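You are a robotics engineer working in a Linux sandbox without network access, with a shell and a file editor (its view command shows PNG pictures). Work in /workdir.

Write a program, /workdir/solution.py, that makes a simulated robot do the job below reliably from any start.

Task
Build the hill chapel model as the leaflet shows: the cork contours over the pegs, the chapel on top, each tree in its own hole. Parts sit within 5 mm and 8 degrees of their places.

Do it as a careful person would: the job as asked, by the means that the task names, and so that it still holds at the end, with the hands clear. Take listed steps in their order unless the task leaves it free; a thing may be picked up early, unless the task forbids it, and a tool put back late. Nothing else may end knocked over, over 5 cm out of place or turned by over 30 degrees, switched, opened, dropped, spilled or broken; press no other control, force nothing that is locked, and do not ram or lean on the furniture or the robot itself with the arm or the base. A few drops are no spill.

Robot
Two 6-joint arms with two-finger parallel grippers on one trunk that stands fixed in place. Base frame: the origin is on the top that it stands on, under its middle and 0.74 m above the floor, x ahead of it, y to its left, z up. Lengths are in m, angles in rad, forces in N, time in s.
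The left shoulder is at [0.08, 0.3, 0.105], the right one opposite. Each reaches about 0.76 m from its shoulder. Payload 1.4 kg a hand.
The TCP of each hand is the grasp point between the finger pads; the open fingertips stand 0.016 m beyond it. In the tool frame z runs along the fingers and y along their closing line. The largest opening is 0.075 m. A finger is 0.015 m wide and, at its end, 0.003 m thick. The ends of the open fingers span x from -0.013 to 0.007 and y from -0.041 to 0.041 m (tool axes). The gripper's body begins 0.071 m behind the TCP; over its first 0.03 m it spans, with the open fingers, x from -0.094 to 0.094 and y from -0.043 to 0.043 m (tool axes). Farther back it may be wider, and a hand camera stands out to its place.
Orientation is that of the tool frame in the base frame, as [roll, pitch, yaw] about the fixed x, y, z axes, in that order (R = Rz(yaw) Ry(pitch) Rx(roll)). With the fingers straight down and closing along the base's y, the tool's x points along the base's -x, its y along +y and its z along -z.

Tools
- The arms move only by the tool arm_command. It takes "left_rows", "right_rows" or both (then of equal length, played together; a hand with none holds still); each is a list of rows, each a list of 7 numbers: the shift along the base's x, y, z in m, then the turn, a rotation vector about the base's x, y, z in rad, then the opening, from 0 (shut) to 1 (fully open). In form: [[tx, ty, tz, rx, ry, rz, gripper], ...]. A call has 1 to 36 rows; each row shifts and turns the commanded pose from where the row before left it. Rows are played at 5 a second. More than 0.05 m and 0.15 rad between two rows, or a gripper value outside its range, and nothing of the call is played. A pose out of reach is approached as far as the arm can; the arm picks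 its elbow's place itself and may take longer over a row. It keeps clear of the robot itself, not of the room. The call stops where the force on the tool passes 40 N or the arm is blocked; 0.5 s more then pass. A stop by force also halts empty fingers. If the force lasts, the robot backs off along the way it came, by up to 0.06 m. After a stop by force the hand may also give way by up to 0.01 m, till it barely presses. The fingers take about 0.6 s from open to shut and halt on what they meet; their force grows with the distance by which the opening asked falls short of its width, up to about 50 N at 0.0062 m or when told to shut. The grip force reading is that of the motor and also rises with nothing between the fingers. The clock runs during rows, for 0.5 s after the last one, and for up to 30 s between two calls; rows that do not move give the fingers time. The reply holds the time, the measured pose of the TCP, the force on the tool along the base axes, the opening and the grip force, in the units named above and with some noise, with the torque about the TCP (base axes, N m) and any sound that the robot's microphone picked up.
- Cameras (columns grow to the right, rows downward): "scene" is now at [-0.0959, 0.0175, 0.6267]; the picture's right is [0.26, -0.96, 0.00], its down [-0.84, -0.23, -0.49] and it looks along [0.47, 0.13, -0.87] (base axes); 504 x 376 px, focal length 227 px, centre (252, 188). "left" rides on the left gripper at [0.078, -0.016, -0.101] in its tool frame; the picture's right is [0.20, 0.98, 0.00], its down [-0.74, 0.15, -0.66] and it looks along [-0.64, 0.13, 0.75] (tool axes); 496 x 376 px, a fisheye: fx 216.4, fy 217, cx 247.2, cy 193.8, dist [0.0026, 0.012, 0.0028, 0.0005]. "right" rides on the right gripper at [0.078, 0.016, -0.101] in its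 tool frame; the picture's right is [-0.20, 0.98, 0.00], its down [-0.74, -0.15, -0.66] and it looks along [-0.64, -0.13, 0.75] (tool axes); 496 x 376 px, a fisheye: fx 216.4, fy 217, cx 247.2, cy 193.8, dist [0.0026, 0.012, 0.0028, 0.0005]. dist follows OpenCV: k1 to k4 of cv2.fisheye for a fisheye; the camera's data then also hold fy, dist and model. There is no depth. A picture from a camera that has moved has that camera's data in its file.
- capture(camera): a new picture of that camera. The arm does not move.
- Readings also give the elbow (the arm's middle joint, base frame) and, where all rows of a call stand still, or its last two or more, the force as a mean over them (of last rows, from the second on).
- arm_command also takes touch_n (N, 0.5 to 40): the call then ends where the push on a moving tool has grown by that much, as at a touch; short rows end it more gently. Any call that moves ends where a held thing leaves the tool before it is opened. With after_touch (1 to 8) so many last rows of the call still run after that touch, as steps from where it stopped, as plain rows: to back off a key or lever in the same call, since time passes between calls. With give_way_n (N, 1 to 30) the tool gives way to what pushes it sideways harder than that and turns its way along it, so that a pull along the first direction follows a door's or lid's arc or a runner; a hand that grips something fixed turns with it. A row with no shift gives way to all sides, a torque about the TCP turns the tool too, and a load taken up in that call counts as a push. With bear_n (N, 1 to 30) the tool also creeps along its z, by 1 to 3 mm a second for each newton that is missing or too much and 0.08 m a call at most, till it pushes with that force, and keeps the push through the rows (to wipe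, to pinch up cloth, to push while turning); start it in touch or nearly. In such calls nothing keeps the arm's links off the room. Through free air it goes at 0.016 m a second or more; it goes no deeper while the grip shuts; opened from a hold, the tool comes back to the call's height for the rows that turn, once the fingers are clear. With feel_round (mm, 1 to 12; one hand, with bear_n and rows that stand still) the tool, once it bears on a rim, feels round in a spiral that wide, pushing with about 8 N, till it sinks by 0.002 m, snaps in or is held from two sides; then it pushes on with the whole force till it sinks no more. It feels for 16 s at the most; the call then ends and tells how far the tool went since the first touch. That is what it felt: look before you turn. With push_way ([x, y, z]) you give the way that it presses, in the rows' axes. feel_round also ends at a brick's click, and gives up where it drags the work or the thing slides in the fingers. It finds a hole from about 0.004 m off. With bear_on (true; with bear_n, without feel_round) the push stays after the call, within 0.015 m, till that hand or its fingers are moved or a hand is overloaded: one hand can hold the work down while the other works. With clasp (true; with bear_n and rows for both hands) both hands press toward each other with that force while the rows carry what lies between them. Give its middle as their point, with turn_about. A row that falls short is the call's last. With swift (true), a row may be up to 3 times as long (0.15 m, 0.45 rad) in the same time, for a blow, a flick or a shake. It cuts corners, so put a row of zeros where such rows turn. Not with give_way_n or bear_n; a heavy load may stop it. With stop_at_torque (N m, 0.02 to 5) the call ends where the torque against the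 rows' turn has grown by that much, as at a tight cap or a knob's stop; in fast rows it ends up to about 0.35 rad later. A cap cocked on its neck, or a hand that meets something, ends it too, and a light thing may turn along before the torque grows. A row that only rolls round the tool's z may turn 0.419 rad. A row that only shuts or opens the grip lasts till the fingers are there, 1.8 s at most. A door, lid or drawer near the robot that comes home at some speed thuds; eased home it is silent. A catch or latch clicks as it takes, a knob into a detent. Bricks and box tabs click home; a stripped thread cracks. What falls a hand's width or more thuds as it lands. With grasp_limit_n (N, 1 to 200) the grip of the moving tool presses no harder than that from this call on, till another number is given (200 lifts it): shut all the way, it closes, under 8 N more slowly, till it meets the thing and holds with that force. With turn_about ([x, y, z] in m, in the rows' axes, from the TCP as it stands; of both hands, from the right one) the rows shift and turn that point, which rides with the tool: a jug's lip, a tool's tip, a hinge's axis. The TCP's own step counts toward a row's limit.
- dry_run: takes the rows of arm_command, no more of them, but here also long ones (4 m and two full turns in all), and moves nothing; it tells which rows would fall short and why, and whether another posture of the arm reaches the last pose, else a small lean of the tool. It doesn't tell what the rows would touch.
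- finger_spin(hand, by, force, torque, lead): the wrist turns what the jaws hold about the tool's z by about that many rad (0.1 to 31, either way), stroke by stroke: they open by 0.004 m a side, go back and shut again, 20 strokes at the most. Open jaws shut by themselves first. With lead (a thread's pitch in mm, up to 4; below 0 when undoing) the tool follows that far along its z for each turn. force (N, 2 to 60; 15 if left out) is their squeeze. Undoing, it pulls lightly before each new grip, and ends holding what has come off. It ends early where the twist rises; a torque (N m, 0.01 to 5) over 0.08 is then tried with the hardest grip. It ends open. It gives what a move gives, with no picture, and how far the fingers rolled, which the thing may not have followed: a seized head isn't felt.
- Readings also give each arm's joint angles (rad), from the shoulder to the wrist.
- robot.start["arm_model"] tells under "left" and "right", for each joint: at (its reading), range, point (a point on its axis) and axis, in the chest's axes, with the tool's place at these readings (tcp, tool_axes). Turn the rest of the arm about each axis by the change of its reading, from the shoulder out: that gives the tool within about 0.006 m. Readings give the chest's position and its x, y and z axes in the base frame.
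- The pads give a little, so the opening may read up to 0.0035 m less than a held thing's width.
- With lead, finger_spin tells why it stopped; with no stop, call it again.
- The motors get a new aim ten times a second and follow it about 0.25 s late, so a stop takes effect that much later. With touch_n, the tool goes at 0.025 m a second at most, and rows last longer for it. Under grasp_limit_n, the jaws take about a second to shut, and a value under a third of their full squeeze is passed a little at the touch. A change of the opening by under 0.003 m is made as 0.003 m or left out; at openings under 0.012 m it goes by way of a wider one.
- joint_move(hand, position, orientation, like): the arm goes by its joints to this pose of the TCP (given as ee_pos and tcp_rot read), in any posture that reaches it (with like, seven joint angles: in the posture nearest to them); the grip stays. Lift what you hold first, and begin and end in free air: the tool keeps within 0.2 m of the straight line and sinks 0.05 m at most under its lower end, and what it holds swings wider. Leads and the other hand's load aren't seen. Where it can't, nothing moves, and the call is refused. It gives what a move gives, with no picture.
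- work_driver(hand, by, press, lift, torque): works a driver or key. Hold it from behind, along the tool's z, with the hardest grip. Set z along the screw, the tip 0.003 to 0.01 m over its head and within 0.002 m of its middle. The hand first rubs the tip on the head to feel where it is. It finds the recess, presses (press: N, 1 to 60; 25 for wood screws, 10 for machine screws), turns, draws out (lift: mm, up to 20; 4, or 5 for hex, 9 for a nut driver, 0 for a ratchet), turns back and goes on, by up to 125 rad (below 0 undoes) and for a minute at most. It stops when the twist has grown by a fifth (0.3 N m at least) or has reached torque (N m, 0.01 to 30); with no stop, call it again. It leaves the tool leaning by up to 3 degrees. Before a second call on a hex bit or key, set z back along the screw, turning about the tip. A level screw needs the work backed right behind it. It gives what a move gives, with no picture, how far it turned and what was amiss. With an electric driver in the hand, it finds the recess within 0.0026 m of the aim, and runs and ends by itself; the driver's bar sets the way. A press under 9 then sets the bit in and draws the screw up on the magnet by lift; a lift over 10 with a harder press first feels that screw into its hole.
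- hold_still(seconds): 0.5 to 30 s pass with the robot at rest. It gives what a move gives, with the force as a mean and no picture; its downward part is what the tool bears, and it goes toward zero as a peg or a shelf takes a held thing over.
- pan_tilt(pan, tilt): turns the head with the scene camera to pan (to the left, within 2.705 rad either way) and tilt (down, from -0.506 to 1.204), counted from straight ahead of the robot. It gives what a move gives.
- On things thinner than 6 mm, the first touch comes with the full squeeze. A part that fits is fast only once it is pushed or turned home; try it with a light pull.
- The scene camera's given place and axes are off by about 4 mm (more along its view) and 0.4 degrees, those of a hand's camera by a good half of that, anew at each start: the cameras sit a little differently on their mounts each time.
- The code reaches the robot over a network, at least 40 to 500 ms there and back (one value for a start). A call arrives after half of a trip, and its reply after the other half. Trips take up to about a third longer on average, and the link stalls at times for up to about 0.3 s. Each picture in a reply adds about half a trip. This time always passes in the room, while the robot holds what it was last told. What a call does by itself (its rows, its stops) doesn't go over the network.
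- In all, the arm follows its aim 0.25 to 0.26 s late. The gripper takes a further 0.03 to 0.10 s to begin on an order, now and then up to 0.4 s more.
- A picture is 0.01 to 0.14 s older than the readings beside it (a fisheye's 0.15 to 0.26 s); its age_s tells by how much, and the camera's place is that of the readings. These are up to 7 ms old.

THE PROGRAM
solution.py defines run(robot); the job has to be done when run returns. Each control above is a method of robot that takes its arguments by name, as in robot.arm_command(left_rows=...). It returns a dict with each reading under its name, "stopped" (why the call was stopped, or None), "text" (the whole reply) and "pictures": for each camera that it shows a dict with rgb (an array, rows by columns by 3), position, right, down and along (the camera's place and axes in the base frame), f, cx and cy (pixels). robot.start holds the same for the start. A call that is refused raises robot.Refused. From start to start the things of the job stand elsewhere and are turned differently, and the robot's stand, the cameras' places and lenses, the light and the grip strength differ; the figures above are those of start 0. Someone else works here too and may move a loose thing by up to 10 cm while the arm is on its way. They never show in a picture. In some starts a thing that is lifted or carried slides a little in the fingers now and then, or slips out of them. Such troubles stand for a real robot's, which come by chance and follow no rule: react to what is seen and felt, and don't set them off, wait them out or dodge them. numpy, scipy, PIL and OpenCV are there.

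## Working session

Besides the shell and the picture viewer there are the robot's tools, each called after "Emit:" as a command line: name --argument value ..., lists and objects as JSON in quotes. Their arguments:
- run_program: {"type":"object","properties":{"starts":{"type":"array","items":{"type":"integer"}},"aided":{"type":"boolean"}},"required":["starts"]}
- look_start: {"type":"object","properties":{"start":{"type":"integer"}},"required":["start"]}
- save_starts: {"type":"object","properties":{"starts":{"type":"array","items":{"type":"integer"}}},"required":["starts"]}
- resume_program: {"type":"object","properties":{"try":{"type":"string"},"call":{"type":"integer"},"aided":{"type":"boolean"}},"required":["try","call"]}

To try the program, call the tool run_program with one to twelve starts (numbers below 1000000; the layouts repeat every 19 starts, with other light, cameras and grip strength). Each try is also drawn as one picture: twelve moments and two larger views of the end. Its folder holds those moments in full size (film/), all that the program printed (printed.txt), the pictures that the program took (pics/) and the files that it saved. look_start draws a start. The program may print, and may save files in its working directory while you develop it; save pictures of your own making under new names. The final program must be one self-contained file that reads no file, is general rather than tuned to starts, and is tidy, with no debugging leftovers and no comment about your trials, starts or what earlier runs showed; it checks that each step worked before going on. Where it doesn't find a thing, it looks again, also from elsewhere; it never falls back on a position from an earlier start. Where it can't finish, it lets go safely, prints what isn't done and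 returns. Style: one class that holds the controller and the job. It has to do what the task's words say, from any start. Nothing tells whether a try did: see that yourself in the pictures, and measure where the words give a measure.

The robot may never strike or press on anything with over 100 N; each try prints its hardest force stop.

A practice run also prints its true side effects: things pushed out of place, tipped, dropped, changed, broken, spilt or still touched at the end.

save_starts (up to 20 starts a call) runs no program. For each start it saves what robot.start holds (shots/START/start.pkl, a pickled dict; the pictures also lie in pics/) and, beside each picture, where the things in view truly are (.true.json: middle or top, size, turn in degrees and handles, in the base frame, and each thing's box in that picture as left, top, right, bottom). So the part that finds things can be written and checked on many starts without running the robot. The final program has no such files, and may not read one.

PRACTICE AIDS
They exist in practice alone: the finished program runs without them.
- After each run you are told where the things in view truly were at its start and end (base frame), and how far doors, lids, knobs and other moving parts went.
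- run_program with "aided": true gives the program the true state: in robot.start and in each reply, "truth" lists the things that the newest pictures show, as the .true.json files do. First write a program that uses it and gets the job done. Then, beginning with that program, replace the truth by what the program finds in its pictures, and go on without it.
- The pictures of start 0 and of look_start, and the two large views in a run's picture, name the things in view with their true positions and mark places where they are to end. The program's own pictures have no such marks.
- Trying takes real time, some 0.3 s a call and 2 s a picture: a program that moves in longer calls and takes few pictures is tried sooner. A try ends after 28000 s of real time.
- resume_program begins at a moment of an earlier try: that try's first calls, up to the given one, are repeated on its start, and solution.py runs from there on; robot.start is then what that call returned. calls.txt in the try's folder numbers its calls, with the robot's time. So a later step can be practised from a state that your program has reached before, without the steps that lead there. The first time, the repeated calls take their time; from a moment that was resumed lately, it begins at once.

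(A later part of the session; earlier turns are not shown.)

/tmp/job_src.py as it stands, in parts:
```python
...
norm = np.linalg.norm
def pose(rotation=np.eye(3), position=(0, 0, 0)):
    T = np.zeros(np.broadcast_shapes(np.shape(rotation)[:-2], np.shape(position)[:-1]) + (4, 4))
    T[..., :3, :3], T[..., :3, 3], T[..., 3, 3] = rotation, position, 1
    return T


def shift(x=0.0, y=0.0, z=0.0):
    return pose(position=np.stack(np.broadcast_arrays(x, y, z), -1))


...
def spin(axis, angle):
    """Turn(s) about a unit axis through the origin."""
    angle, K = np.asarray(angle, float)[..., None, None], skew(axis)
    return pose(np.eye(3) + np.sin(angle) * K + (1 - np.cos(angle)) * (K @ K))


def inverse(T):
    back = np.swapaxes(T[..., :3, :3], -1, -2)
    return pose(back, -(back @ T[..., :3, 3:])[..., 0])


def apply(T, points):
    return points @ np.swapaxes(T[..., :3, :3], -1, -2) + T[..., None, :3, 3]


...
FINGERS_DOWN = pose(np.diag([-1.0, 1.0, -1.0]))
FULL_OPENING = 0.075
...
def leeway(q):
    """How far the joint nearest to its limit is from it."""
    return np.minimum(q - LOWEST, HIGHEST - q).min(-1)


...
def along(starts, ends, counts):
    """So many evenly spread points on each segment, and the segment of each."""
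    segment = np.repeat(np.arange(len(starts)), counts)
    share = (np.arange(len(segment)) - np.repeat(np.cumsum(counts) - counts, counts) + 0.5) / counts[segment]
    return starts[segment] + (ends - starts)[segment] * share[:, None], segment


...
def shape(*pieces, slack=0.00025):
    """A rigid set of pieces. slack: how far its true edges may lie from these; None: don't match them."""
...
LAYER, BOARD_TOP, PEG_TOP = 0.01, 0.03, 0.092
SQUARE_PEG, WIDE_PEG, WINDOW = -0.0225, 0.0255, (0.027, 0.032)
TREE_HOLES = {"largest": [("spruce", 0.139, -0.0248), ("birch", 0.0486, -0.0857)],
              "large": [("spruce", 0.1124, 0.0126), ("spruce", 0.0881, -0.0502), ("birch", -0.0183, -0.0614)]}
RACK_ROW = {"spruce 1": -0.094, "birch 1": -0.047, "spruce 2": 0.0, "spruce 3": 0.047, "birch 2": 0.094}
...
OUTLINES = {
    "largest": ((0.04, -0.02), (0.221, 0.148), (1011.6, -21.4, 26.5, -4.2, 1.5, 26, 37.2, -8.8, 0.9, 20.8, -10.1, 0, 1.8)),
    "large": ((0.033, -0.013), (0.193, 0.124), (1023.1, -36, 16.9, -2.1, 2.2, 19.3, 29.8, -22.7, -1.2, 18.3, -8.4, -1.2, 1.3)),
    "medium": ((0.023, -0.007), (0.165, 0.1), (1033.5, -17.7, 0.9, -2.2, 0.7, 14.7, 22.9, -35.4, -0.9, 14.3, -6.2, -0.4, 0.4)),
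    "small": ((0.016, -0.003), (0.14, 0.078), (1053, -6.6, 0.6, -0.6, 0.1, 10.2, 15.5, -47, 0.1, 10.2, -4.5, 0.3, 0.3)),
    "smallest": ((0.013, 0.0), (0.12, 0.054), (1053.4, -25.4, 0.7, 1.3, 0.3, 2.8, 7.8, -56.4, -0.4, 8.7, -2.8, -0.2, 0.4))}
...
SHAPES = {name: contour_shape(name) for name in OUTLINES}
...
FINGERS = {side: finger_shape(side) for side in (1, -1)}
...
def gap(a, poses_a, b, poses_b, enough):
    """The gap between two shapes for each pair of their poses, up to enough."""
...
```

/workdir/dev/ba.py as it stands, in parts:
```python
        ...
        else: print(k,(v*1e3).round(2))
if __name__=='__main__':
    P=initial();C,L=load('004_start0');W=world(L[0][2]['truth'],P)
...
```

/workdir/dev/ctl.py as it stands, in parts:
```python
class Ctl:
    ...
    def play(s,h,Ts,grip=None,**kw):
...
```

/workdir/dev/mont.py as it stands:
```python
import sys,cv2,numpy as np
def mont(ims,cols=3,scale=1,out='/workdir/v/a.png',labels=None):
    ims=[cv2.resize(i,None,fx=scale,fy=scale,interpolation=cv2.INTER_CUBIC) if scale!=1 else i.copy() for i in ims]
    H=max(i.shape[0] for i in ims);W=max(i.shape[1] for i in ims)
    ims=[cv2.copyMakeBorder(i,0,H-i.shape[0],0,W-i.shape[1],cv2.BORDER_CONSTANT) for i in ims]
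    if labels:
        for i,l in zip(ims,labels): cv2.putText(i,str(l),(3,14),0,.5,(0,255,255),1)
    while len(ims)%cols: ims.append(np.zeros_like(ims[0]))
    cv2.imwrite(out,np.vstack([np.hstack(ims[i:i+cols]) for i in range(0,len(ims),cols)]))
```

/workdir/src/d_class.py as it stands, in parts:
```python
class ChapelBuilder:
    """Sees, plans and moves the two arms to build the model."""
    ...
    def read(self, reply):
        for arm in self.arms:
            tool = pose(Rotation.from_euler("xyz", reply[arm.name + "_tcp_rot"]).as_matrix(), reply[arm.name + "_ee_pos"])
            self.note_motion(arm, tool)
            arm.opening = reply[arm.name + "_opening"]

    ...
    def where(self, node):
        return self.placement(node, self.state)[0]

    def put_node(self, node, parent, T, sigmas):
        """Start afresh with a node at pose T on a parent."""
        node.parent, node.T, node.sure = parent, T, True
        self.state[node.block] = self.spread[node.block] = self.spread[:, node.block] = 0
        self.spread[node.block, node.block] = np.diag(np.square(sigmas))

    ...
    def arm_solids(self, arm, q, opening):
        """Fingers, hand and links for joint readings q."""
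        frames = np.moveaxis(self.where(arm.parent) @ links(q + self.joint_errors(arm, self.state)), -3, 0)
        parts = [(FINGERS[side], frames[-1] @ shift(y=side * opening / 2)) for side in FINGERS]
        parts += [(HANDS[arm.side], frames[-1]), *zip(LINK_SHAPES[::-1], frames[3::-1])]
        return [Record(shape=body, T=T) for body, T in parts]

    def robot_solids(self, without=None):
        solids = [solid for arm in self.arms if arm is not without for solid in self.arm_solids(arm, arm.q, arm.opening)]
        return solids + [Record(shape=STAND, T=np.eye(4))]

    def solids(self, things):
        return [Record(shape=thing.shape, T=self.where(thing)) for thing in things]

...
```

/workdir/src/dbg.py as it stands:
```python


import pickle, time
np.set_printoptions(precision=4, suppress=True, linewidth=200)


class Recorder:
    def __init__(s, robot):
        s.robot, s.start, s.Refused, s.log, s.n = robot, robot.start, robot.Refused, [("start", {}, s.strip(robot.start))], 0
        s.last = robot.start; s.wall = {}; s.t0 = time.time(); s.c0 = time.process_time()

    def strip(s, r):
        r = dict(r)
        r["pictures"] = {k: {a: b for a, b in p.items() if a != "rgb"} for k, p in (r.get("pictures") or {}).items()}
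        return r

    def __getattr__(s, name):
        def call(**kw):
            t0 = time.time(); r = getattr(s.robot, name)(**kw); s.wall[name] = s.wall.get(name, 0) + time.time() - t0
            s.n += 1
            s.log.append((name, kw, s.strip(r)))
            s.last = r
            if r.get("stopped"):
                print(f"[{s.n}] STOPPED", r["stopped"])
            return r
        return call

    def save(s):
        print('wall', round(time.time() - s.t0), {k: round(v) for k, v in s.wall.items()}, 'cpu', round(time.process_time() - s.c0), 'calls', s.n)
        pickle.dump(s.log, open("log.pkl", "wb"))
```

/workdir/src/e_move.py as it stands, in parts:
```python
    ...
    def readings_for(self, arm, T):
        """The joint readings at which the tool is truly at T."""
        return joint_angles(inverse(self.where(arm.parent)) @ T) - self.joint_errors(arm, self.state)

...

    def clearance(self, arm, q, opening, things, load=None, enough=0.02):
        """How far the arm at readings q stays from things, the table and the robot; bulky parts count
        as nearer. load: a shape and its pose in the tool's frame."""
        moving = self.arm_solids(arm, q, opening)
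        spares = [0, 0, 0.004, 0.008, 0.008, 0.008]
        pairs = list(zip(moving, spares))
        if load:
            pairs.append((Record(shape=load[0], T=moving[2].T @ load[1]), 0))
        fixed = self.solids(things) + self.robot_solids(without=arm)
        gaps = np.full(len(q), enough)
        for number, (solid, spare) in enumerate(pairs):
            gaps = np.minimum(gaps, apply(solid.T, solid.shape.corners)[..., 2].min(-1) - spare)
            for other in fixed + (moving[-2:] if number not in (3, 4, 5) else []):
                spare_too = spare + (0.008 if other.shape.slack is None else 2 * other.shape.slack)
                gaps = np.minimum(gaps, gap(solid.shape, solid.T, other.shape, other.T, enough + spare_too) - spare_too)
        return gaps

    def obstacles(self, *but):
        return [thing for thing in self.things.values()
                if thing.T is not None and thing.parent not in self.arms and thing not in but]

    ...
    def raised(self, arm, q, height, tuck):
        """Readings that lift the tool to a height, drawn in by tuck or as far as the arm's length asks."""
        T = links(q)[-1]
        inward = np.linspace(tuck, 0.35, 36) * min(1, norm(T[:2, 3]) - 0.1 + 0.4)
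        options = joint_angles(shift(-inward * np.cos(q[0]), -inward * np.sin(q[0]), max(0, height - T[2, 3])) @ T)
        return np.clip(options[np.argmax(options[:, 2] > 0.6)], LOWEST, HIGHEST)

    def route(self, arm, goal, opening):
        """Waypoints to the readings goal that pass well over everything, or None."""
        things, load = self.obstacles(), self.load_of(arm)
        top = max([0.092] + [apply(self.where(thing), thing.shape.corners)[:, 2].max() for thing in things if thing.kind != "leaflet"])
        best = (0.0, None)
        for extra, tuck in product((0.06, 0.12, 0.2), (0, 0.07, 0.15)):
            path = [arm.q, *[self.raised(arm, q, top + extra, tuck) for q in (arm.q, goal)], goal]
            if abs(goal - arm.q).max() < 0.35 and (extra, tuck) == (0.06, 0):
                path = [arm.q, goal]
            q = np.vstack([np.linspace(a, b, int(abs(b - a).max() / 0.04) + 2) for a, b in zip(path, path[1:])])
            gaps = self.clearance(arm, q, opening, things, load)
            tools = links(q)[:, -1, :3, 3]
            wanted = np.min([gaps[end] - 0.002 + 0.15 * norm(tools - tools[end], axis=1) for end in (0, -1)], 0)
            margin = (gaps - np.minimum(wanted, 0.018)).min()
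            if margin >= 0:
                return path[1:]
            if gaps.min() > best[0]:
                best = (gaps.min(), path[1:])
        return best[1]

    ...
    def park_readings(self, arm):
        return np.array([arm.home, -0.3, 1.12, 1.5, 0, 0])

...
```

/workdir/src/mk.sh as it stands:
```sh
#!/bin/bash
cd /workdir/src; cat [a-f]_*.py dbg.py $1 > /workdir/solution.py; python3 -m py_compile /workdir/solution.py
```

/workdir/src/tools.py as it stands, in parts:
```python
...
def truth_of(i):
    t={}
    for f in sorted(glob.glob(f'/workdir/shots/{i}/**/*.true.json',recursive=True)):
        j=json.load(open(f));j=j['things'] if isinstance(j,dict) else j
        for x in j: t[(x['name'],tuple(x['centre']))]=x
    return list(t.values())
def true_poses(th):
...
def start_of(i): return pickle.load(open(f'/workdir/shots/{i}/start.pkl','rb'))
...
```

```bash
cd /workdir/src; cat > c_parts.py <<'E'


# ------------------------------------------------------------------------------------------ parts

FOLDS = {"nave": 2, "tower": 4, "spire": 4, "spruce": 36, "birch": 36}
TREES = ("spruce", "birch")
TILTS = np.radians(np.arange(-30, 61, 5))


def seats():
    """For each part in the leaflet's order, its place on the baseboard and how high above that
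    place it first meets its peg or hole."""
    tops = {name: BOARD_TOP + LAYER * (number + 1) for number, name in enumerate(OUTLINES)}
    found = {name: Record(T=shift(z=top - LAYER), mouth=PEG_TOP - top + LAYER) for name, top in tops.items()}
    summit = tops["smallest"]
    found["nave"] = Record(T=shift(WIDE_PEG, 0, summit), mouth=PEG_TOP - summit)
    found["tower"] = Record(T=shift(SQUARE_PEG, 0, summit), mouth=PEG_TOP - summit)
    found["spire"] = Record(T=shift(SQUARE_PEG, 0, summit + 0.058), mouth=0.008)
    for contour, holes in TREE_HOLES.items():
        for kind, x, y in holes:
            name = next(name for name in RACK_ROW if name.startswith(kind) and name not in found)
            found[name] = Record(T=shift(x, y, tops[contour] - LAYER), mouth=LAYER)
    return found


def pinches(centre, heading, width, play, cost=0.0, pad=None):
    """Tool poses, from two sides and at all tilts, that pinch across heading at centre. pad is the
    tool's point that gets there; without it the fingertips go as low as the part's underside allows."""
    found = []
    for turn, tilt in product((heading, heading + np.pi), TILTS):
        leaning = spin(Y, -tilt) @ FINGERS_DOWN
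        if pad is None:
            finger = apply(leaning, FINGERS[1].dots)
            tip = finger[finger[:, 2] < finger[:, 2].min() + 0.0085]
            tool = shift(-(tip[:, 0].min() + tip[:, 0].max()) / 2, 0, 0.0015 - tip[:, 2].min()) @ leaning
        else:
            tool = leaning @ shift(*-np.array(pad))
        found.append((shift(*centre) @ spin(Z, turn) @ tool, width, min(play, (FULL_OPENING - width) / 2),
                      cost + 1.5 * (tilt - 0.25) ** 2))
    return found


def grasps_of(kind):
    """The ways to hold a part. A contour is pinched between its window and its rim."""
    if kind in OUTLINES:
        piece = SHAPES[kind].pieces[0]
        rim = along(piece.starts, piece.ends, np.full(len(piece.starts), 8))[0]
        found = []
        for axis, sign in ((1, 1), (1, -1), (0, -1)) if kind != "smallest" else [(1, 1)]:
            strip = rim[abs(rim[:, 1 - axis]) < 0.008, axis] * sign
            inner = WINDOW[axis] / 2 if kind != "smallest" else strip.min()
            centre = np.eye(3)[axis] * sign * (strip.max() + inner) / 2
            width = strip.max() - inner
            found += pinches(centre, (1 - axis) * np.pi / 2, width, 0.008, 0.5 * (width > 0.062) + 0.2 * (axis == 0))
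    elif kind == "nave":
        found = pinches((0, 0, 0.017), 0, 0.034, 0.01, pad=(-0.003, 0, 0.006))
    elif kind == "tower":
        found = [way for heading in (0, np.pi / 2) for z, cost in ((0.044, 0), (0.052, 0.3))
                 for way in pinches((0, 0, z), heading, 0.028, 0.01, cost, (-0.002, 0, 0.008))]
    elif kind == "spire":
        found = [way for heading in (0, np.pi / 2) for way in pinches((0, 0, 0), heading, 0.028, 0.01)]
    else:
        z, width = (0.031, 0.02) if kind == "spruce" else (0.034, 0.022)
        found = pinches((0, 0, z), 0, width, 0.008, pad=(-0.003, 0, 0.006))[:len(TILTS)]
    return Record(**dict(zip(("T", "width", "play", "cost"), map(np.array, zip(*found)))))


def pick_out(grasps, which):
    return Record(**{key: values[which] for key, values in vars(grasps).items()})


def backed_off(tool, lift, retreat):
    """A tool pose lifted, then drawn back halfway between straight up and along the fingers."""
    back = Z - tool[..., :3, 2]
    return pose(position=np.multiply.outer(lift, Z) + retreat * back / norm(back, axis=-1, keepdims=True)) @ tool


SEATS = seats()
GRASPS = {kind: grasps_of(kind) for kind in {name.split()[0] for name in SEATS}}
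FLAT = np.array([1, 1, 0, 0, 0, 1])
DRIFT = np.array([0.001, 0.001, 0.001, 0.0015, 0.0015, 0.0015])
FRICTION = np.array([0.004, 0.012, 0.012, 0.006, 0.007, 0.005])
JOLT = np.array([0.004, 0.004, 0.004, 0.06, 0.06, 0.06])
RETREAT = 0.055
E
python3 - <<'E'
s=open('e_move.py').read()
s=s.replace("def clearance(self, arm, q, opening, things, load=None, enough=0.02):","def clearance(self, arm, q, opening, solids, load=None, enough=0.02):")
s=s.replace("fixed = self.solids(things) + self.robot_solids(without=arm)","fixed = solids + self.robot_solids(without=arm)")
s=s.replace('''        return [thing for thing in self.things.values()
                if thing.T is not None and thing.parent not in self.arms and thing not in but]''','''        return self.solids(thing for thing in self.things.values()
                           if thing.T is not None and thing.parent not in self.arms and thing not in but)''')
s=s.replace('''        top = max([0.092] + [apply(self.where(thing), thing.shape.corners)[:, 2].max() for thing in things if thing.kind != "leaflet"])''','''        top = max([PEG_TOP] + [apply(solid.T, solid.shape.corners)[:, 2].max() for solid in things if solid.shape.radius < 0.2])''')
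s=s.replace("np.linspace(tuck, 0.35, 36) * min(1, norm(T[:2, 3]) - 0.1 + 0.4)","min(tuck, max(0, norm(T[:2, 3]) - 0.22)) + np.linspace(0, 0.3, 31)")
open('e_move.py','w').write(s)
E
cat > e_plan.py <<'E'

    # ----------------------------------------------------------------------------------- planning

    def ways(self, arm, thing, grasps, T, mouth, putting, care=1.0):
        """What it costs with each grasp to take a thing from pose T or to put it there (infinite if
        the arm can't), and how the thing is best turned or lifted for that."""
        variants, extras = np.eye(4)[None], np.zeros(1)
        if thing.kind in TREES:
            variants, extras = spin(Z, np.radians(np.arange(0, 360, 15))), np.zeros(24)
        elif mouth > 0.025:
            drops = np.arange(0, mouth - 0.02, 0.008)
            variants, extras = shift(z=drops), 12 * drops
        variant, number = np.indices((len(variants), len(grasps.T))).reshape(2, -1)
        poses = T @ variants[variant]
        tools, lift = poses @ grasps.T[number], max(mouth, 0.006) + 0.006 - variants[variant, 2, 3]
        steps = [tools, backed_off(tools, lift / 2, 0), *[backed_off(tools, lift, RETREAT * share) for share in (0, 0.5, 1)]]
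        q = self.readings_for(arm, np.array(steps))
        slack = leeway(q).min(0)
        costs = grasps.cost[number] + extras[variant] + 0.04 / np.maximum(slack, 0.01) + (0.1 * q[0, :, 1:] ** 2)[:, [0, 3, 4]].sum(1)
        alive = np.flatnonzero((slack > 0.02 * care) & (tools[:, 2, 2] < -0.3))
        others, least = self.obstacles(thing), np.full(len(costs), 0.008)
        opening = grasps.width[number] + grasps.play[number] * (1.2 if putting else 2)
        for step in (0, 2, 4, 1, 3):
            if not len(alive):
                break
            load = (thing.shape, inverse(grasps.T[number[alive]])) if step > 2 else None
            fingers = self.arm_solids(arm, q[step, alive], opening[alive])[:3]
            own = [gap(part.shape, part.T, thing.shape, poses[alive], 0.008) for part in fingers]
            gaps = np.min([self.clearance(arm, q[step, alive], opening[alive], others, load, 0.008), *own], 0)
            least[alive] = np.minimum(least[alive], gaps)
            alive = alive[gaps > 0.0008 * care]
        table = np.full(len(costs), np.inf)
        table[alive] = costs[alive] + 0.001 / least[alive]
        table = table.reshape(len(variants), -1)
        return table.min(0), variants[table.argmin(0)]

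    def seat_of(self, thing):
        return self.where(self.board) @ SEATS[thing.name].T
E
cat > t3.py <<'E'
from tools import *
def setup(i):
    S=start_of(i);b=ChapelBuilder(Record(start=S));U=true_poses(truth_of(i))
    for n,T in U.items(): b.put_node(b.things[n],None,T,FLAT*.001)
    for a in b.arms: a.q=b.park_readings(a);a.causes[:]=0
    return b,U
if __name__=='__main__':
  for i in (map(int,sys.argv[1:]) if sys.argv[1:] else range(19)):
    b,U=setup(i);out=[];t0=time.time()
    for n,seat in SEATS.items():
        t=b.things[n];G=GRASPS[t.kind]
        if t.T is None: out.append('?');continue
        best=(np.inf,);P=Q=''
        for a in b.arms:
            c1,v1=b.ways(a,t,G,b.where(t),.016*(t.kind in TREES),False);c2,v2=b.ways(a,t,G,b.seat_of(t),seat.mouth,True)
            P+=a.name[0]*int(np.isfinite(c1).any());Q+=a.name[0]*int(np.isfinite(c2).any());g=(c1+c2).argmin()
            if (c1+c2)[g]<best[0]: best=((c1+c2)[g],a.name[0],g//len(TILTS),int(round(np.degrees(TILTS[g%len(TILTS)]))),int(v2[g][2,3]*1e3))
        out.append('%s%d/%d%s(%.1f)'%(best[1],best[2],best[3],'^%d'%best[4] if best[4] else '',best[0]) if np.isfinite(best[0]) else f'[{n}:{P}>{Q}]')
        b.put_node(t,b.board,seat.T,FLAT*.001)
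    print(i,' '.join(out),round(time.time()-t0),flush=True)
E
python3 t3.py
```

```text
0 l0/20^40(1.8) l5/10^8(2.3) l5/15^8(1.7) l5/30^8(2.2) [smallest:r>lr] l0/30(1.7) r0/50(2.1) l0/35(2.1) l0/15(1.0) l0/25(0.8) l0/25(1.4) l0/25(1.1) [birch 2:l>lr] 3
1 [largest:>lr] r2/20^24(1.9) [medium:lr>lr] [small:>lr] [smallest:r>lr] r0/25(1.2) r0/25(0.8) [spire:>lr] [spruce 1:lr>] r0/20(1.0) [spruce 2:r>] r0/-25(4.5) r0/35(1.1) 3
2 l5/15^8(1.8) [large:lr>l] l5/15^8(1.6) [small:l>l] r0/45(2.8) l0/45(3.0) r0/45(2.1) l3/30(2.1) l0/15(1.0) l0/25(0.8) l0/20(1.6) l0/25(1.1) [birch 2:l>l] 3
3 l0/25^40(2.0) l5/15^8(1.9) l5/20^8(1.7) l5/35^8(4.0) [smallest:lr>lr] l0/25(1.6) r0/50(1.7) l3/25(1.5) l0/15(1.0) l0/25(0.8) l0/25(1.6) l0/25(1.1) [birch 2:l>l] 3
4 l0/25^40(2.0) l5/10^8(1.9) l5/15^8(1.6) [small:>l] [smallest:r>lr] l0/25(1.5) r0/50(1.9) [spire:l>lr] l0/15(1.0) l0/25(0.8) l0/25(1.6) l0/25(1.1) [birch 2:l>l] 4
5 l0/20^40(1.9) l5/10^8(2.0) l5/15^8(1.7) [small:l>l] r0/45(3.8) [nave:r>lr] l0/50(2.3) [spire:l>lr] l0/15(1.0) l0/25(0.8) l0/25(1.4) l0/25(1.1) [birch 2:l>lr] 4
6 l5/20^8(2.1) l5/5^8(2.2) l5/15^8(1.7) [small:l>l] [smallest:lr>lr] l0/25(1.5) [tower:l>r] [spire:l>lr] l0/15(1.0) l0/25(0.8) l0/25(1.4) l0/25(1.1) [birch 2:l>lr] 4
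7 l0/25^40(1.9) l5/15^8(1.8) l5/20^8(1.7) l5/35^8(2.9) [smallest:r>lr] l0/25(1.3) r0/55(2.1) l0/40(2.5) l0/15(1.0) l0/25(0.8) l0/25(1.4) l0/25(1.1) [birch 2:l>lr] 4
8 l0/20^40(1.8) l5/10^8(2.0) l5/15^8(1.7) l5/35^8(3.7) [smallest:r>lr] [nave:lr>lr] r0/50(1.8) l3/30(1.5) l0/15(1.0) l0/25(0.8) l0/25(1.3) l0/25(1.1) [birch 2:l>lr] 4
9 l0/25^40(1.9) l2/15^24(2.9) l5/15^8(1.7) [small:>l] [smallest:lr>lr] l0/25(1.2) l0/35(1.8) l3/30(1.6) l0/15(1.0) l0/25(0.8) l0/25(1.4) l0/25(1.1) [birch 2:l>l] 4
10 l5/15^8(1.8) l5/10^8(1.9) l5/15^8(1.7) [small:l>l] r0/45(3.3) [nave:r>lr] r0/45(1.4) l3/25(1.7) l0/15(1.0) l0/20(0.8) l0/25(1.5) l0/25(1.1) [birch 2:l>lr] 4
11 l0/20^40(1.9) l2/10^24(3.7) l5/15^8(1.7) [small:>l] r0/45(2.9) [nave:r>lr] l0/30(2.3) l3/25(1.5) l0/15(1.0) l0/25(0.8) l0/25(1.4) l0/25(1.1) [birch 2:l>lr] 4
12 l5/20^8(2.1) l5/10^8(2.0) l5/15^8(1.6) l0/30^8(2.2) [smallest:lr>lr] [nave:r>lr] r0/50(1.7) l3/30(1.6) l0/15(1.0) l0/25(0.7) l0/15(1.7) l0/25(1.1) [birch 2:l>l] 4
13 l5/15^8(1.8) l5/15^8(1.8) l5/15^8(1.7) [small:>l] r0/40(2.9) l0/25(1.4) [tower:l>r] l3/30(3.1) l0/15(1.0) l0/25(0.8) l0/25(1.5) l0/25(1.1) [birch 2:l>lr] 4
14 [largest:>lr] r2/20^24(1.7) [medium:lr>lr] [small:>lr] [smallest:>lr] r0/20(1.1) r0/25(0.8) [spire:>lr] r0/40(2.2) r0/20(0.9) [spruce 2:r>] r0/-30(4.5) r0/35(1.1) 3
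15 l0/20^40(1.9) l5/15^8(1.9) l5/15^8(1.7) [small:>l] r0/45(2.9) l0/25(1.3) r0/50(1.9) l3/30(2.2) l0/15(1.0) l0/25(0.8) l0/25(1.4) l0/25(1.1) [birch 2:l>lr] 4
16 l0/20^40(1.8) l5/5^8(2.3) l5/15^8(1.7) l5/30^8(2.5) [smallest:lr>lr] [nave:r>lr] r0/45(1.5) l3/30(1.6) l0/15(1.0) l0/25(0.8) l0/25(1.4) l0/25(1.1) [birch 2:l>lr] 4
17 l0/20^40(2.1) [large:lr>l] l5/15^8(1.6) l5/30^8(2.7) r0/45(3.1) l0/25(2.6) [tower:l>r] l3/30(1.6) l0/15(1.0) l0/25(0.7) l0/15(1.7) l0/25(1.1) [birch 2:l>l] 4
18 l0/20^40(2.0) [large:lr>l] l5/15^8(1.6) [small:>l] [smallest:lr>lr] l0/25(1.5) [tower:l>r] [spire:l>lr] l0/15(1.0) l0/25(0.8) l0/25(1.6) l0/25(1.1) [birch 2:l>l] 3
```

```bash
cd /workdir; ls -la . src; wc -l src/*; cat mk.sh
```

```text
.:
total 92
drwxr-xr-x 10 agent agent  4096 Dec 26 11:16 .
drwxr-xr-x 22 root  root   4096 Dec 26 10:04 ..
drwxr-xr-x  2 agent agent  4096 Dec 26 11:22 __pycache__
drwxr-xr-x  2 agent agent  4096 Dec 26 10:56 dev
drwxr-xr-x  2 agent agent  4096 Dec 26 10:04 pics
drwxr-xr-x 11 agent agent  4096 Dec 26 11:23 runs
drwxr-xr-x 21 agent agent  4096 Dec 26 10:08 shots
-rw-r--r--  1 agent agent 50599 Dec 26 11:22 solution.py
drwxr-xr-x  2 agent agent  4096 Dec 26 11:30 src
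drwxr-xr-x  3 agent agent  4096 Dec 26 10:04 start0
drwxr-xr-x  2 agent agent  4096 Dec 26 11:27 v

src:
total 108
drwxr-xr-x  2 agent agent  4096 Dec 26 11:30 .
drwxr-xr-x 10 agent agent  4096 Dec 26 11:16 ..
-rw-r--r--  1 agent agent 14445 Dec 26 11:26 a_geom.py
-rw-r--r--  1 agent agent 15423 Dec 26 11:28 b_see.py
-rw-r--r--  1 agent agent  4233 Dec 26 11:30 c_parts.py
-rw-r--r--  1 agent agent 11844 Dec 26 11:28 d_class.py
-rw-r--r--  1 agent agent  1135 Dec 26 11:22 dbg.py
-rw-r--r--  1 agent agent  6593 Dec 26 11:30 e_move.py
-rw-r--r--  1 agent agent  2347 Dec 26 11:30 e_plan.py
-rwxr-xr-x  1 agent agent   121 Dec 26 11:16 mk.sh
-rw-r--r--  1 agent agent   313 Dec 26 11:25 t1.py
-rw-r--r--  1 agent agent  1563 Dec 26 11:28 t2.py
-rw-r--r--  1 agent agent  1189 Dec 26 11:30 t3.py
-rw-r--r--  1 agent agent  1206 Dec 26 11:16 t_fake.py
-rw-r--r--  1 agent agent   654 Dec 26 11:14 t_scene.py
-rw-r--r--  1 agent agent  3932 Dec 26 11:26 tools.py
-rw-r--r--  1 agent agent  1284 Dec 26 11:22 x1.py
  279 src/a_geom.py
  273 src/b_see.py
   84 src/c_parts.py
  200 src/d_class.py
   30 src/dbg.py
  110 src/e_move.py
   38 src/e_plan.py
    2 src/mk.sh
    7 src/t1.py
   21 src/t2.py
   20 src/t3.py
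   22 src/t_fake.py
   11 src/t_scene.py
   73 src/tools.py
   24 src/x1.py
 1194 totalcat: mk.sh: No such file or directory
```

```bash
cd /workdir/src; cat a_geom.py
```

```text
"""Build the hill chapel model: contours over the pegs, the chapel on top, trees in their holes.

The edges of modelled shapes are matched in every picture, and one Kalman filter turns them into the
poses of all things and the errors of the arms and cameras. Each part is then planned, picked, lined
up by sight, pushed home and checked. Lengths are in m, angles in rad; poses are 4 x 4 matrices.
"""
from itertools import product
from types import SimpleNamespace as Record

import cv2
import numpy as np
from scipy.spatial import ConvexHull
from scipy.spatial.transform import Rotation

# ---------------------------------------------------------------------------------- rigid motions

X, Y, Z = np.eye(3)
norm = np.linalg.norm


def pose(rotation=np.eye(3), position=(0, 0, 0)):
    T = np.zeros(np.broadcast_shapes(np.shape(rotation)[:-2], np.shape(position)[:-1]) + (4, 4))
    T[..., :3, :3], T[..., :3, 3], T[..., 3, 3] = rotation, position, 1
    return T


def shift(x=0.0, y=0.0, z=0.0):
    return pose(position=np.stack(np.broadcast_arrays(x, y, z), -1))


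def skew(v):
    return np.cross(np.eye(3), v)


def spin(axis, angle):
    """Turn(s) about a unit axis through the origin."""
    angle, K = np.asarray(angle, float)[..., None, None], skew(axis)
    return pose(np.eye(3) + np.sin(angle) * K + (1 - np.cos(angle)) * (K @ K))


def inverse(T):
    back = np.swapaxes(T[..., :3, :3], -1, -2)
    return pose(back, -(back @ T[..., :3, 3:])[..., 0])


def apply(T, points):
    return points @ np.swapaxes(T[..., :3, :3], -1, -2) + T[..., None, :3, 3]


def nudged(T, step):
    """T shifted by step[:3] and turned about its own origin by the rotation vector step[3:6]."""
    return pose(cv2.Rodrigues(np.asarray(step[3:6], float))[0] @ T[:3, :3], T[:3, 3] + step[:3])


def between(A, B):
    """The step with which nudged takes A to B."""
    return np.r_[B[:3, 3] - A[:3, 3], Rotation.from_matrix(B[:3, :3] @ A[:3, :3].T).as_rotvec()]


def lever(axes, point):
    """Turns a step along the given axes about a point into a twist about the base's origin."""
    return np.block([[axes, skew(point) @ axes], [np.zeros((3, 3)), axes]])


# ------------------------------------------------------------------------------------------- arms

SIDES = {"left": 1, "right": -1}
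JOINTS = [((0, 0, 0), Z), ((0.02, 0, 0.105), Y), ((0, 0, 0.264), Y), ((0.245, 0, 0.06), Y),
          ((0.074, 0, 0), Z), ((0, 0, 0), X)]
FLANGE = spin(Y, np.pi / 2) @ shift(0.044, 0, 0.1663)
LOWEST = np.array([-1.9, -0.35, 0.45, -1.52, -1.52, -2.04])
HIGHEST = np.array([1.9, 2.04, 3.04, 1.52, 1.52, 2.04])
MASSES = [(1, (0, 0, 0.132), 1.47), (2, (0.12, 0, 0.03), 0.98), (3, (0, 0, 0), 0.47),
          (4, (0, 0, 0), 0.4), (6, (-0.04, 0, -0.09), 0.7)]
FINGERS_DOWN = pose(np.diag([-1.0, 1.0, -1.0]))
FULL_OPENING = 0.075


def links(q):
    """Poses of the six links and of the tool in the frame of the arm's foot."""
    T, frames = np.eye(4), []
    for (offset, axis), angle in zip(JOINTS, np.moveaxis(q - [0, 0, np.pi / 2, 0, 0, 0], -1, 0)):
        T = T @ shift(*offset) @ spin(axis, angle)
        frames.append(T)
    return np.stack(frames + [T @ FLANGE], -3)


def joint_angles(T):
    """Joint angles for tool poses in the foot's frame; too far a pose gives too straight an elbow."""
    wrist = T @ inverse(FLANGE)
    x, y, z = np.moveaxis(wrist[..., :3, 3], -1, 0)
    yaw = np.arctan2(y, x)
    M = spin(Z, -yaw) @ wrist
    pitch = np.arctan2(-M[..., 2, 0], M[..., 0, 0])
    out, up = np.hypot(x, y) - 0.02 - 0.074 * np.cos(pitch), z - 0.105 + 0.074 * np.sin(pitch)
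    upper, fore, kink = 0.264, np.hypot(0.245, 0.06), np.arctan2(0.06, 0.245)
    bend = np.arccos(np.clip((out ** 2 + up ** 2 - upper ** 2 - fore ** 2) / (2 * upper * fore), -1, 1))
    shoulder = np.arctan2(out, up) - np.arctan2(fore * np.sin(bend), upper + fore * np.cos(bend))
    elbow = bend + kink
    return np.stack([yaw, shoulder, elbow, pitch - shoulder - elbow + np.pi / 2,
                     np.arcsin(np.clip(M[..., 1, 0], -1, 1)), np.arctan2(-M[..., 1, 2], M[..., 1, 1])], -1)


def leeway(q):
    """How far the joint nearest to its limit is from it."""
    return np.minimum(q - LOWEST, HIGHEST - q).min(-1)


def joint_twists(frames):
    axes = np.array([T[:3, :3] @ axis for T, (_, axis) in zip(frames, JOINTS)])
    return np.hstack([np.cross(frames[:6, :3, 3], axes), axes]).T


def gravity_torques(q):
    frames = links(q)
    twists, torques = joint_twists(frames), np.zeros(6)
    for link, centre, mass in MASSES:
        rise = twists[2] + np.cross(twists[3:].T, apply(frames[link], np.array([centre])))[:, 2]
        torques[:link + 1] += 9.81 * mass * rise[:link + 1]
    return torques


# ----------------------------------------------------------------------------------------- shapes

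# Colours of upward faces beside the table's: ln(red / green), ln(blue / green), ln(green).
COLOURS = {"table": (0, 0, 0), "felt": (-0.01, -0.36, 0), "wood": (0.37, -0.62, 0.15),
           "cork": (0.37, -0.54, 0.35), "white": (0.14, -0.19, 0.6), "stone": (0.13, -0.17, 0.1),
           "slate": (0.1, -0.1, -0.25), "copper": (-0.28, -0.23, 0.1), "spruce": (-0.18, -0.42, -0.35),
           "birch": (0.33, -1.05, 0.25), "bark": (0.3, -0.4, -0.4), "dark": (0.1, -0.12, -0.45),
           "grey": (0.1, -0.12, -0.2), "paper": (0.14, -0.17, 0.85)}


def oblong(width, depth, z, x=0.0, y=0.0):
    return np.array([(-1, -1, 0), (1, -1, 0), (1, 1, 0), (-1, 1, 0)]) * (width / 2, depth / 2, 0) + (x, y, z)


def circle(radius, z, x=0.0, y=0.0, corners=16):
    angles = np.linspace(0, 2 * np.pi, corners, endpoint=False)
    return np.c_[x + radius * np.cos(angles), y + radius * np.sin(angles), np.full(corners, z)]


def along(starts, ends, counts):
    """So many evenly spread points on each segment, and the segment of each."""
    segment = np.repeat(np.arange(len(starts)), counts)
    share = (np.arange(len(segment)) - np.repeat(np.cumsum(counts) - counts, counts) + 0.5) / counts[segment]
    return starts[segment] + (ends - starts)[segment] * share[:, None], segment


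def loft(rings, colour="dark", holes=(), smooth=False):
    """A convex piece that is spanned by rings of corners, less its holes."""
    rings = np.array(rings, float)
    corners = rings.reshape(-1, 3)
    planes = ConvexHull(corners).equations
    planes = planes[np.unique(planes.round(5), axis=0, return_index=True)[1]]
    starts, ends = [corners], [np.roll(rings, -1, 1).reshape(-1, 3)]
    if rings.shape[1] == 4:
        starts.append(rings[:-1].reshape(-1, 3))
        ends.append(rings[1:].reshape(-1, 3))
    middle = (corners.min(0) + corners.max(0)) / 2
    return Record(rings=rings, planes=planes, walls=planes[abs(planes[:, 2]) < 0.9], colour=colour,
                  holes=holes, smooth=smooth, starts=np.vstack(starts), ends=np.vstack(ends),
                  middle=middle, radius=norm(corners - middle, axis=1).max())


def box(xs, ys, zs, colour="dark"):
    return loft([oblong(np.ptp(xs), np.ptp(ys), z, np.mean(xs), np.mean(ys)) for z in zs], colour)


def peg(width, depth, bottom, top, x=0.0, taper=0.0028):
    return loft([oblong(width, depth, bottom, x), oblong(width, depth, top - taper, x),
                 oblong(width - 0.0032, depth - 0.0032, top, x)], "wood")


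def shape(*pieces, slack=0.00025):
    """A rigid set of pieces. slack: how far its true edges may lie from these; None: don't match them."""
    corners = np.vstack([piece.rings.reshape(-1, 3) for piece in pieces])
    middle = (corners.min(0) + corners.max(0)) / 2
    radius = norm(corners - middle, axis=1).max()
    edged = [part for piece in pieces for part in (piece, *piece.holes)]
    starts, ends = np.vstack([p.starts for p in edged]), np.vstack([p.ends for p in edged])
    counts = norm(ends - starts, axis=1) // np.clip(radius / 12, 0.004, 0.012)
    dots = np.vstack([corners, along(starts, ends, counts.astype(int))[0]])
    return Record(pieces=pieces, corners=corners, dots=dots, middle=middle, radius=radius, slack=slack)


LAYER, BOARD_TOP, PEG_TOP = 0.01, 0.03, 0.092
SQUARE_PEG, WIDE_PEG, WINDOW = -0.0225, 0.0255, (0.027, 0.032)
TREE_HOLES = {"largest": [("spruce", 0.139, -0.0248), ("birch", 0.0486, -0.0857)],
              "large": [("spruce", 0.1124, 0.0126), ("spruce", 0.0881, -0.0502), ("birch", -0.0183, -0.0614)]}
RACK_ROW = {"spruce 1": -0.094, "birch 1": -0.047, "spruce 2": 0.0, "spruce 3": 0.047, "birch 2": 0.094}
# Each outline is an ellipse (middle, size) whose radius is scaled by a Fourier series (in 1/1000).
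OUTLINES = {
    "largest": ((0.04, -0.02), (0.221, 0.148), (1011.6, -21.4, 26.5, -4.2, 1.5, 26, 37.2, -8.8, 0.9, 20.8, -10.1, 0, 1.8)),
    "large": ((0.033, -0.013), (0.193, 0.124), (1023.1, -36, 16.9, -2.1, 2.2, 19.3, 29.8, -22.7, -1.2, 18.3, -8.4, -1.2, 1.3)),
    "medium": ((0.023, -0.007), (0.165, 0.1), (1033.5, -17.7, 0.9, -2.2, 0.7, 14.7, 22.9, -35.4, -0.9, 14.3, -6.2, -0.4, 0.4)),
    "small": ((0.016, -0.003), (0.14, 0.078), (1053, -6.6, 0.6, -0.6, 0.1, 10.2, 15.5, -47, 0.1, 10.2, -4.5, 0.3, 0.3)),
    "smallest": ((0.013, 0.0), (0.12, 0.054), (1053.4, -25.4, 0.7, 1.3, 0.3, 2.8, 7.8, -56.4, -0.4, 8.7, -2.8, -0.2, 0.4))}


def contour_shape(name):
    middle, size, series = OUTLINES[name]
    angles = np.linspace(0, 2 * np.pi, 48, endpoint=False)
    waves = [np.ones(48)] + [wave(k * angles) for k in range(1, 7) for wave in (np.cos, np.sin)]
    outline = middle + np.c_[np.cos(angles), np.sin(angles)] * size * (np.dot(series, waves) / 2000)[:, None]
    cuts = [(0.0108, 0.0108, SQUARE_PEG), (0.0168, 0.0108, WIDE_PEG)] + [(*WINDOW, 0)] * (name != "smallest")
    holes = [loft([oblong(width, depth, z, x) for z in (0, LAYER)]) for width, depth, x in cuts]
    holes += [loft([circle(0.0028, z, x, y, 10) for z in (0, LAYER)]) for _, x, y in TREE_HOLES.get(name, [])]
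    return shape(loft([np.c_[outline, np.full(48, z)] for z in (0, LAYER)], "cork", holes))


def tree_shape(kind, heights, radii):
    """Heights and radii of the crown in mm."""
    crown = [circle(radius / 990, z / 1000) for z, radius in zip(heights, radii)]
    trunk = [circle(0.0025, z) for z in (0, heights[0] / 2000, heights[0] / 1000 + 0.001)]
    return shape(loft(crown, kind, smooth=True), loft(trunk, "bark", smooth=True))


def finger_shape(side):
    """Sections in mm: z, x of the back, x of the front, thickness."""
    sections = [(16, -4, 6, 2.9), (8, -11.8, 6.7, 3.9), (-2, -19.9, 6.6, 5.7), (-12, -26.3, 6.7, 7.4),
                (-24, -37, 6.8, 12.2), (-36, -52, 6.7, 17.4), (-48, -75, 7, 26), (-60, -94, 7, 26)]
    rings = np.array([[(back, 0, z), (front, 0, z), (front, side * thick, z), (back, side * thick * 0.8, z)]
                      for z, back, front, thick in sections]) / 1000
    return shape(loft(rings[:4]), loft(rings[3:6]), loft(rings[5:]), slack=0.0008)


def hand_shape(side):
    camera = (-0.016 * side - 0.017, -0.016 * side + 0.017)
    return shape(box((-0.094, 0.008), (-0.052, 0.052), (-0.1, -0.06)),
                 box((-0.08, -0.008), (-0.036, 0.036), (-0.2, -0.1)),
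                 box((0.071, 0.106), camera, (-0.131, -0.096)), box((-0.01, 0.08), camera, (-0.145, -0.118)), slack=None)


SHAPES = {name: contour_shape(name) for name in OUTLINES}
SHAPES.update(
    baseboard=shape(loft([oblong(0.25, 0.176, z, 0.0378, -0.0182) for z in (0, BOARD_TOP)], "felt"),
                    peg(0.01, 0.01, BOARD_TOP, PEG_TOP, SQUARE_PEG), peg(0.016, 0.01, BOARD_TOP, PEG_TOP, WIDE_PEG)),
    nave=shape(loft([oblong(0.065, 0.034, z) for z in (0, 0.026)], "stone"),
               loft([oblong(0.065, 0.034, 0.026), oblong(0.065, 0.0001, 0.044)], "slate")),
    tower=shape(loft([oblong(0.028, 0.028, z) for z in (0, 0.058)], "white"), peg(0.01, 0.01, 0.058, 0.066, taper=0.0015)),
    spire=shape(loft([oblong(0.028, 0.028, 0), oblong(0.028, 0.028, 0.0109), oblong(0.0017, 0.0017, 0.05)], "copper")),
    spruce=tree_shape("spruce", (24.1, 25.7, 28.5, 32.9, 39.3, 46.1, 52, 58, 64), (4, 9.8, 10, 10, 8, 6.2, 4.7, 2.8, 0.7)),
    birch=tree_shape("birch", (21.8, 23.5, 27.4, 33.6, 39.8, 44.4, 48, 50), (3.9, 9.2, 10.6, 11.1, 11, 9.3, 7, 3.4)),
    rack=shape(box((-0.1104, 0.1104), (-0.013, 0.013), (0, 0.02), "grey")),
    leaflet=shape(loft([oblong(0.424, 0.19, 0, 0, -0.003), oblong(0.424, 0.002, 0.265, 0, 0.052)], "paper"), slack=0.004))
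STOCKED_RACK = shape(*SHAPES["rack"].pieces, *[loft(crown.rings + (x, 0, 0.004), crown.colour, smooth=True)
                                               for name, x in RACK_ROW.items()
                                               for crown in SHAPES[name.split()[0]].pieces[:1]], slack=0.0005)
FINGERS = {side: finger_shape(side) for side in (1, -1)}
HANDS = {side: hand_shape(side) for side in (1, -1)}
LINK_SHAPES = [shape(box((-0.042, 0.058), (-0.045, 0.045), (0, 0.14)), slack=None),
               shape(box((-0.035, 0.035), (-0.04, 0.04), (0, 0.2)), box((-0.042, 0.042), (-0.052, 0.052), (0.17, 0.31)), slack=None),
               shape(box((0, 0.28), (-0.036, 0.036), (0.02, 0.095)), slack=None),
               shape(box((0, 0.105), (-0.036, 0.036), (-0.04, 0.07)), slack=None)]
STAND = shape(loft([circle(0.05, 0), circle(0.05, 0.02)]), loft([oblong(0.046, 0.046, 0), oblong(0.04, 0.04, 0.5, -0.11)]),
              *[box((0.02, 0.1), (y - 0.105, y + 0.105), (0, 0.004)) for y in (-0.3, 0.3)], slack=None)


def distance(body, points):
    """A lower bound of how far points in a shape's frame lie outside it."""
    nearest = np.full(points.shape[:-1], np.inf)
    for piece in body.pieces:
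        outside = (points @ piece.planes[:, :3].T + piece.planes[:, 3]).max(-1)
        for hole in piece.holes:
            outside = np.maximum(outside, -(points @ hole.walls[:, :3].T + hole.walls[:, 3]).max(-1))
        nearest = np.minimum(nearest, outside)
    return nearest


def gap(a, poses_a, b, poses_b, enough):
    """The gap between two shapes for each pair of their poses, up to enough."""
    relative = inverse(poses_b) @ poses_a
    gaps = np.full(len(relative), enough)
    near = np.flatnonzero(distance(b, apply(relative, a.middle[None])[:, 0]) < a.radius + enough)
    for one, other, T in ((a, b, relative[near]), (b, a, inverse(relative[near]))) if len(near) else ():
        dots = apply(T, one.dots)
        close = ((dots > other.corners.min(0) - enough) & (dots < other.corners.max(0) + enough)).all(-1)
        np.minimum.at(gaps, near[np.nonzero(close)[0]], distance(other, dots[close]))
    return gaps
```

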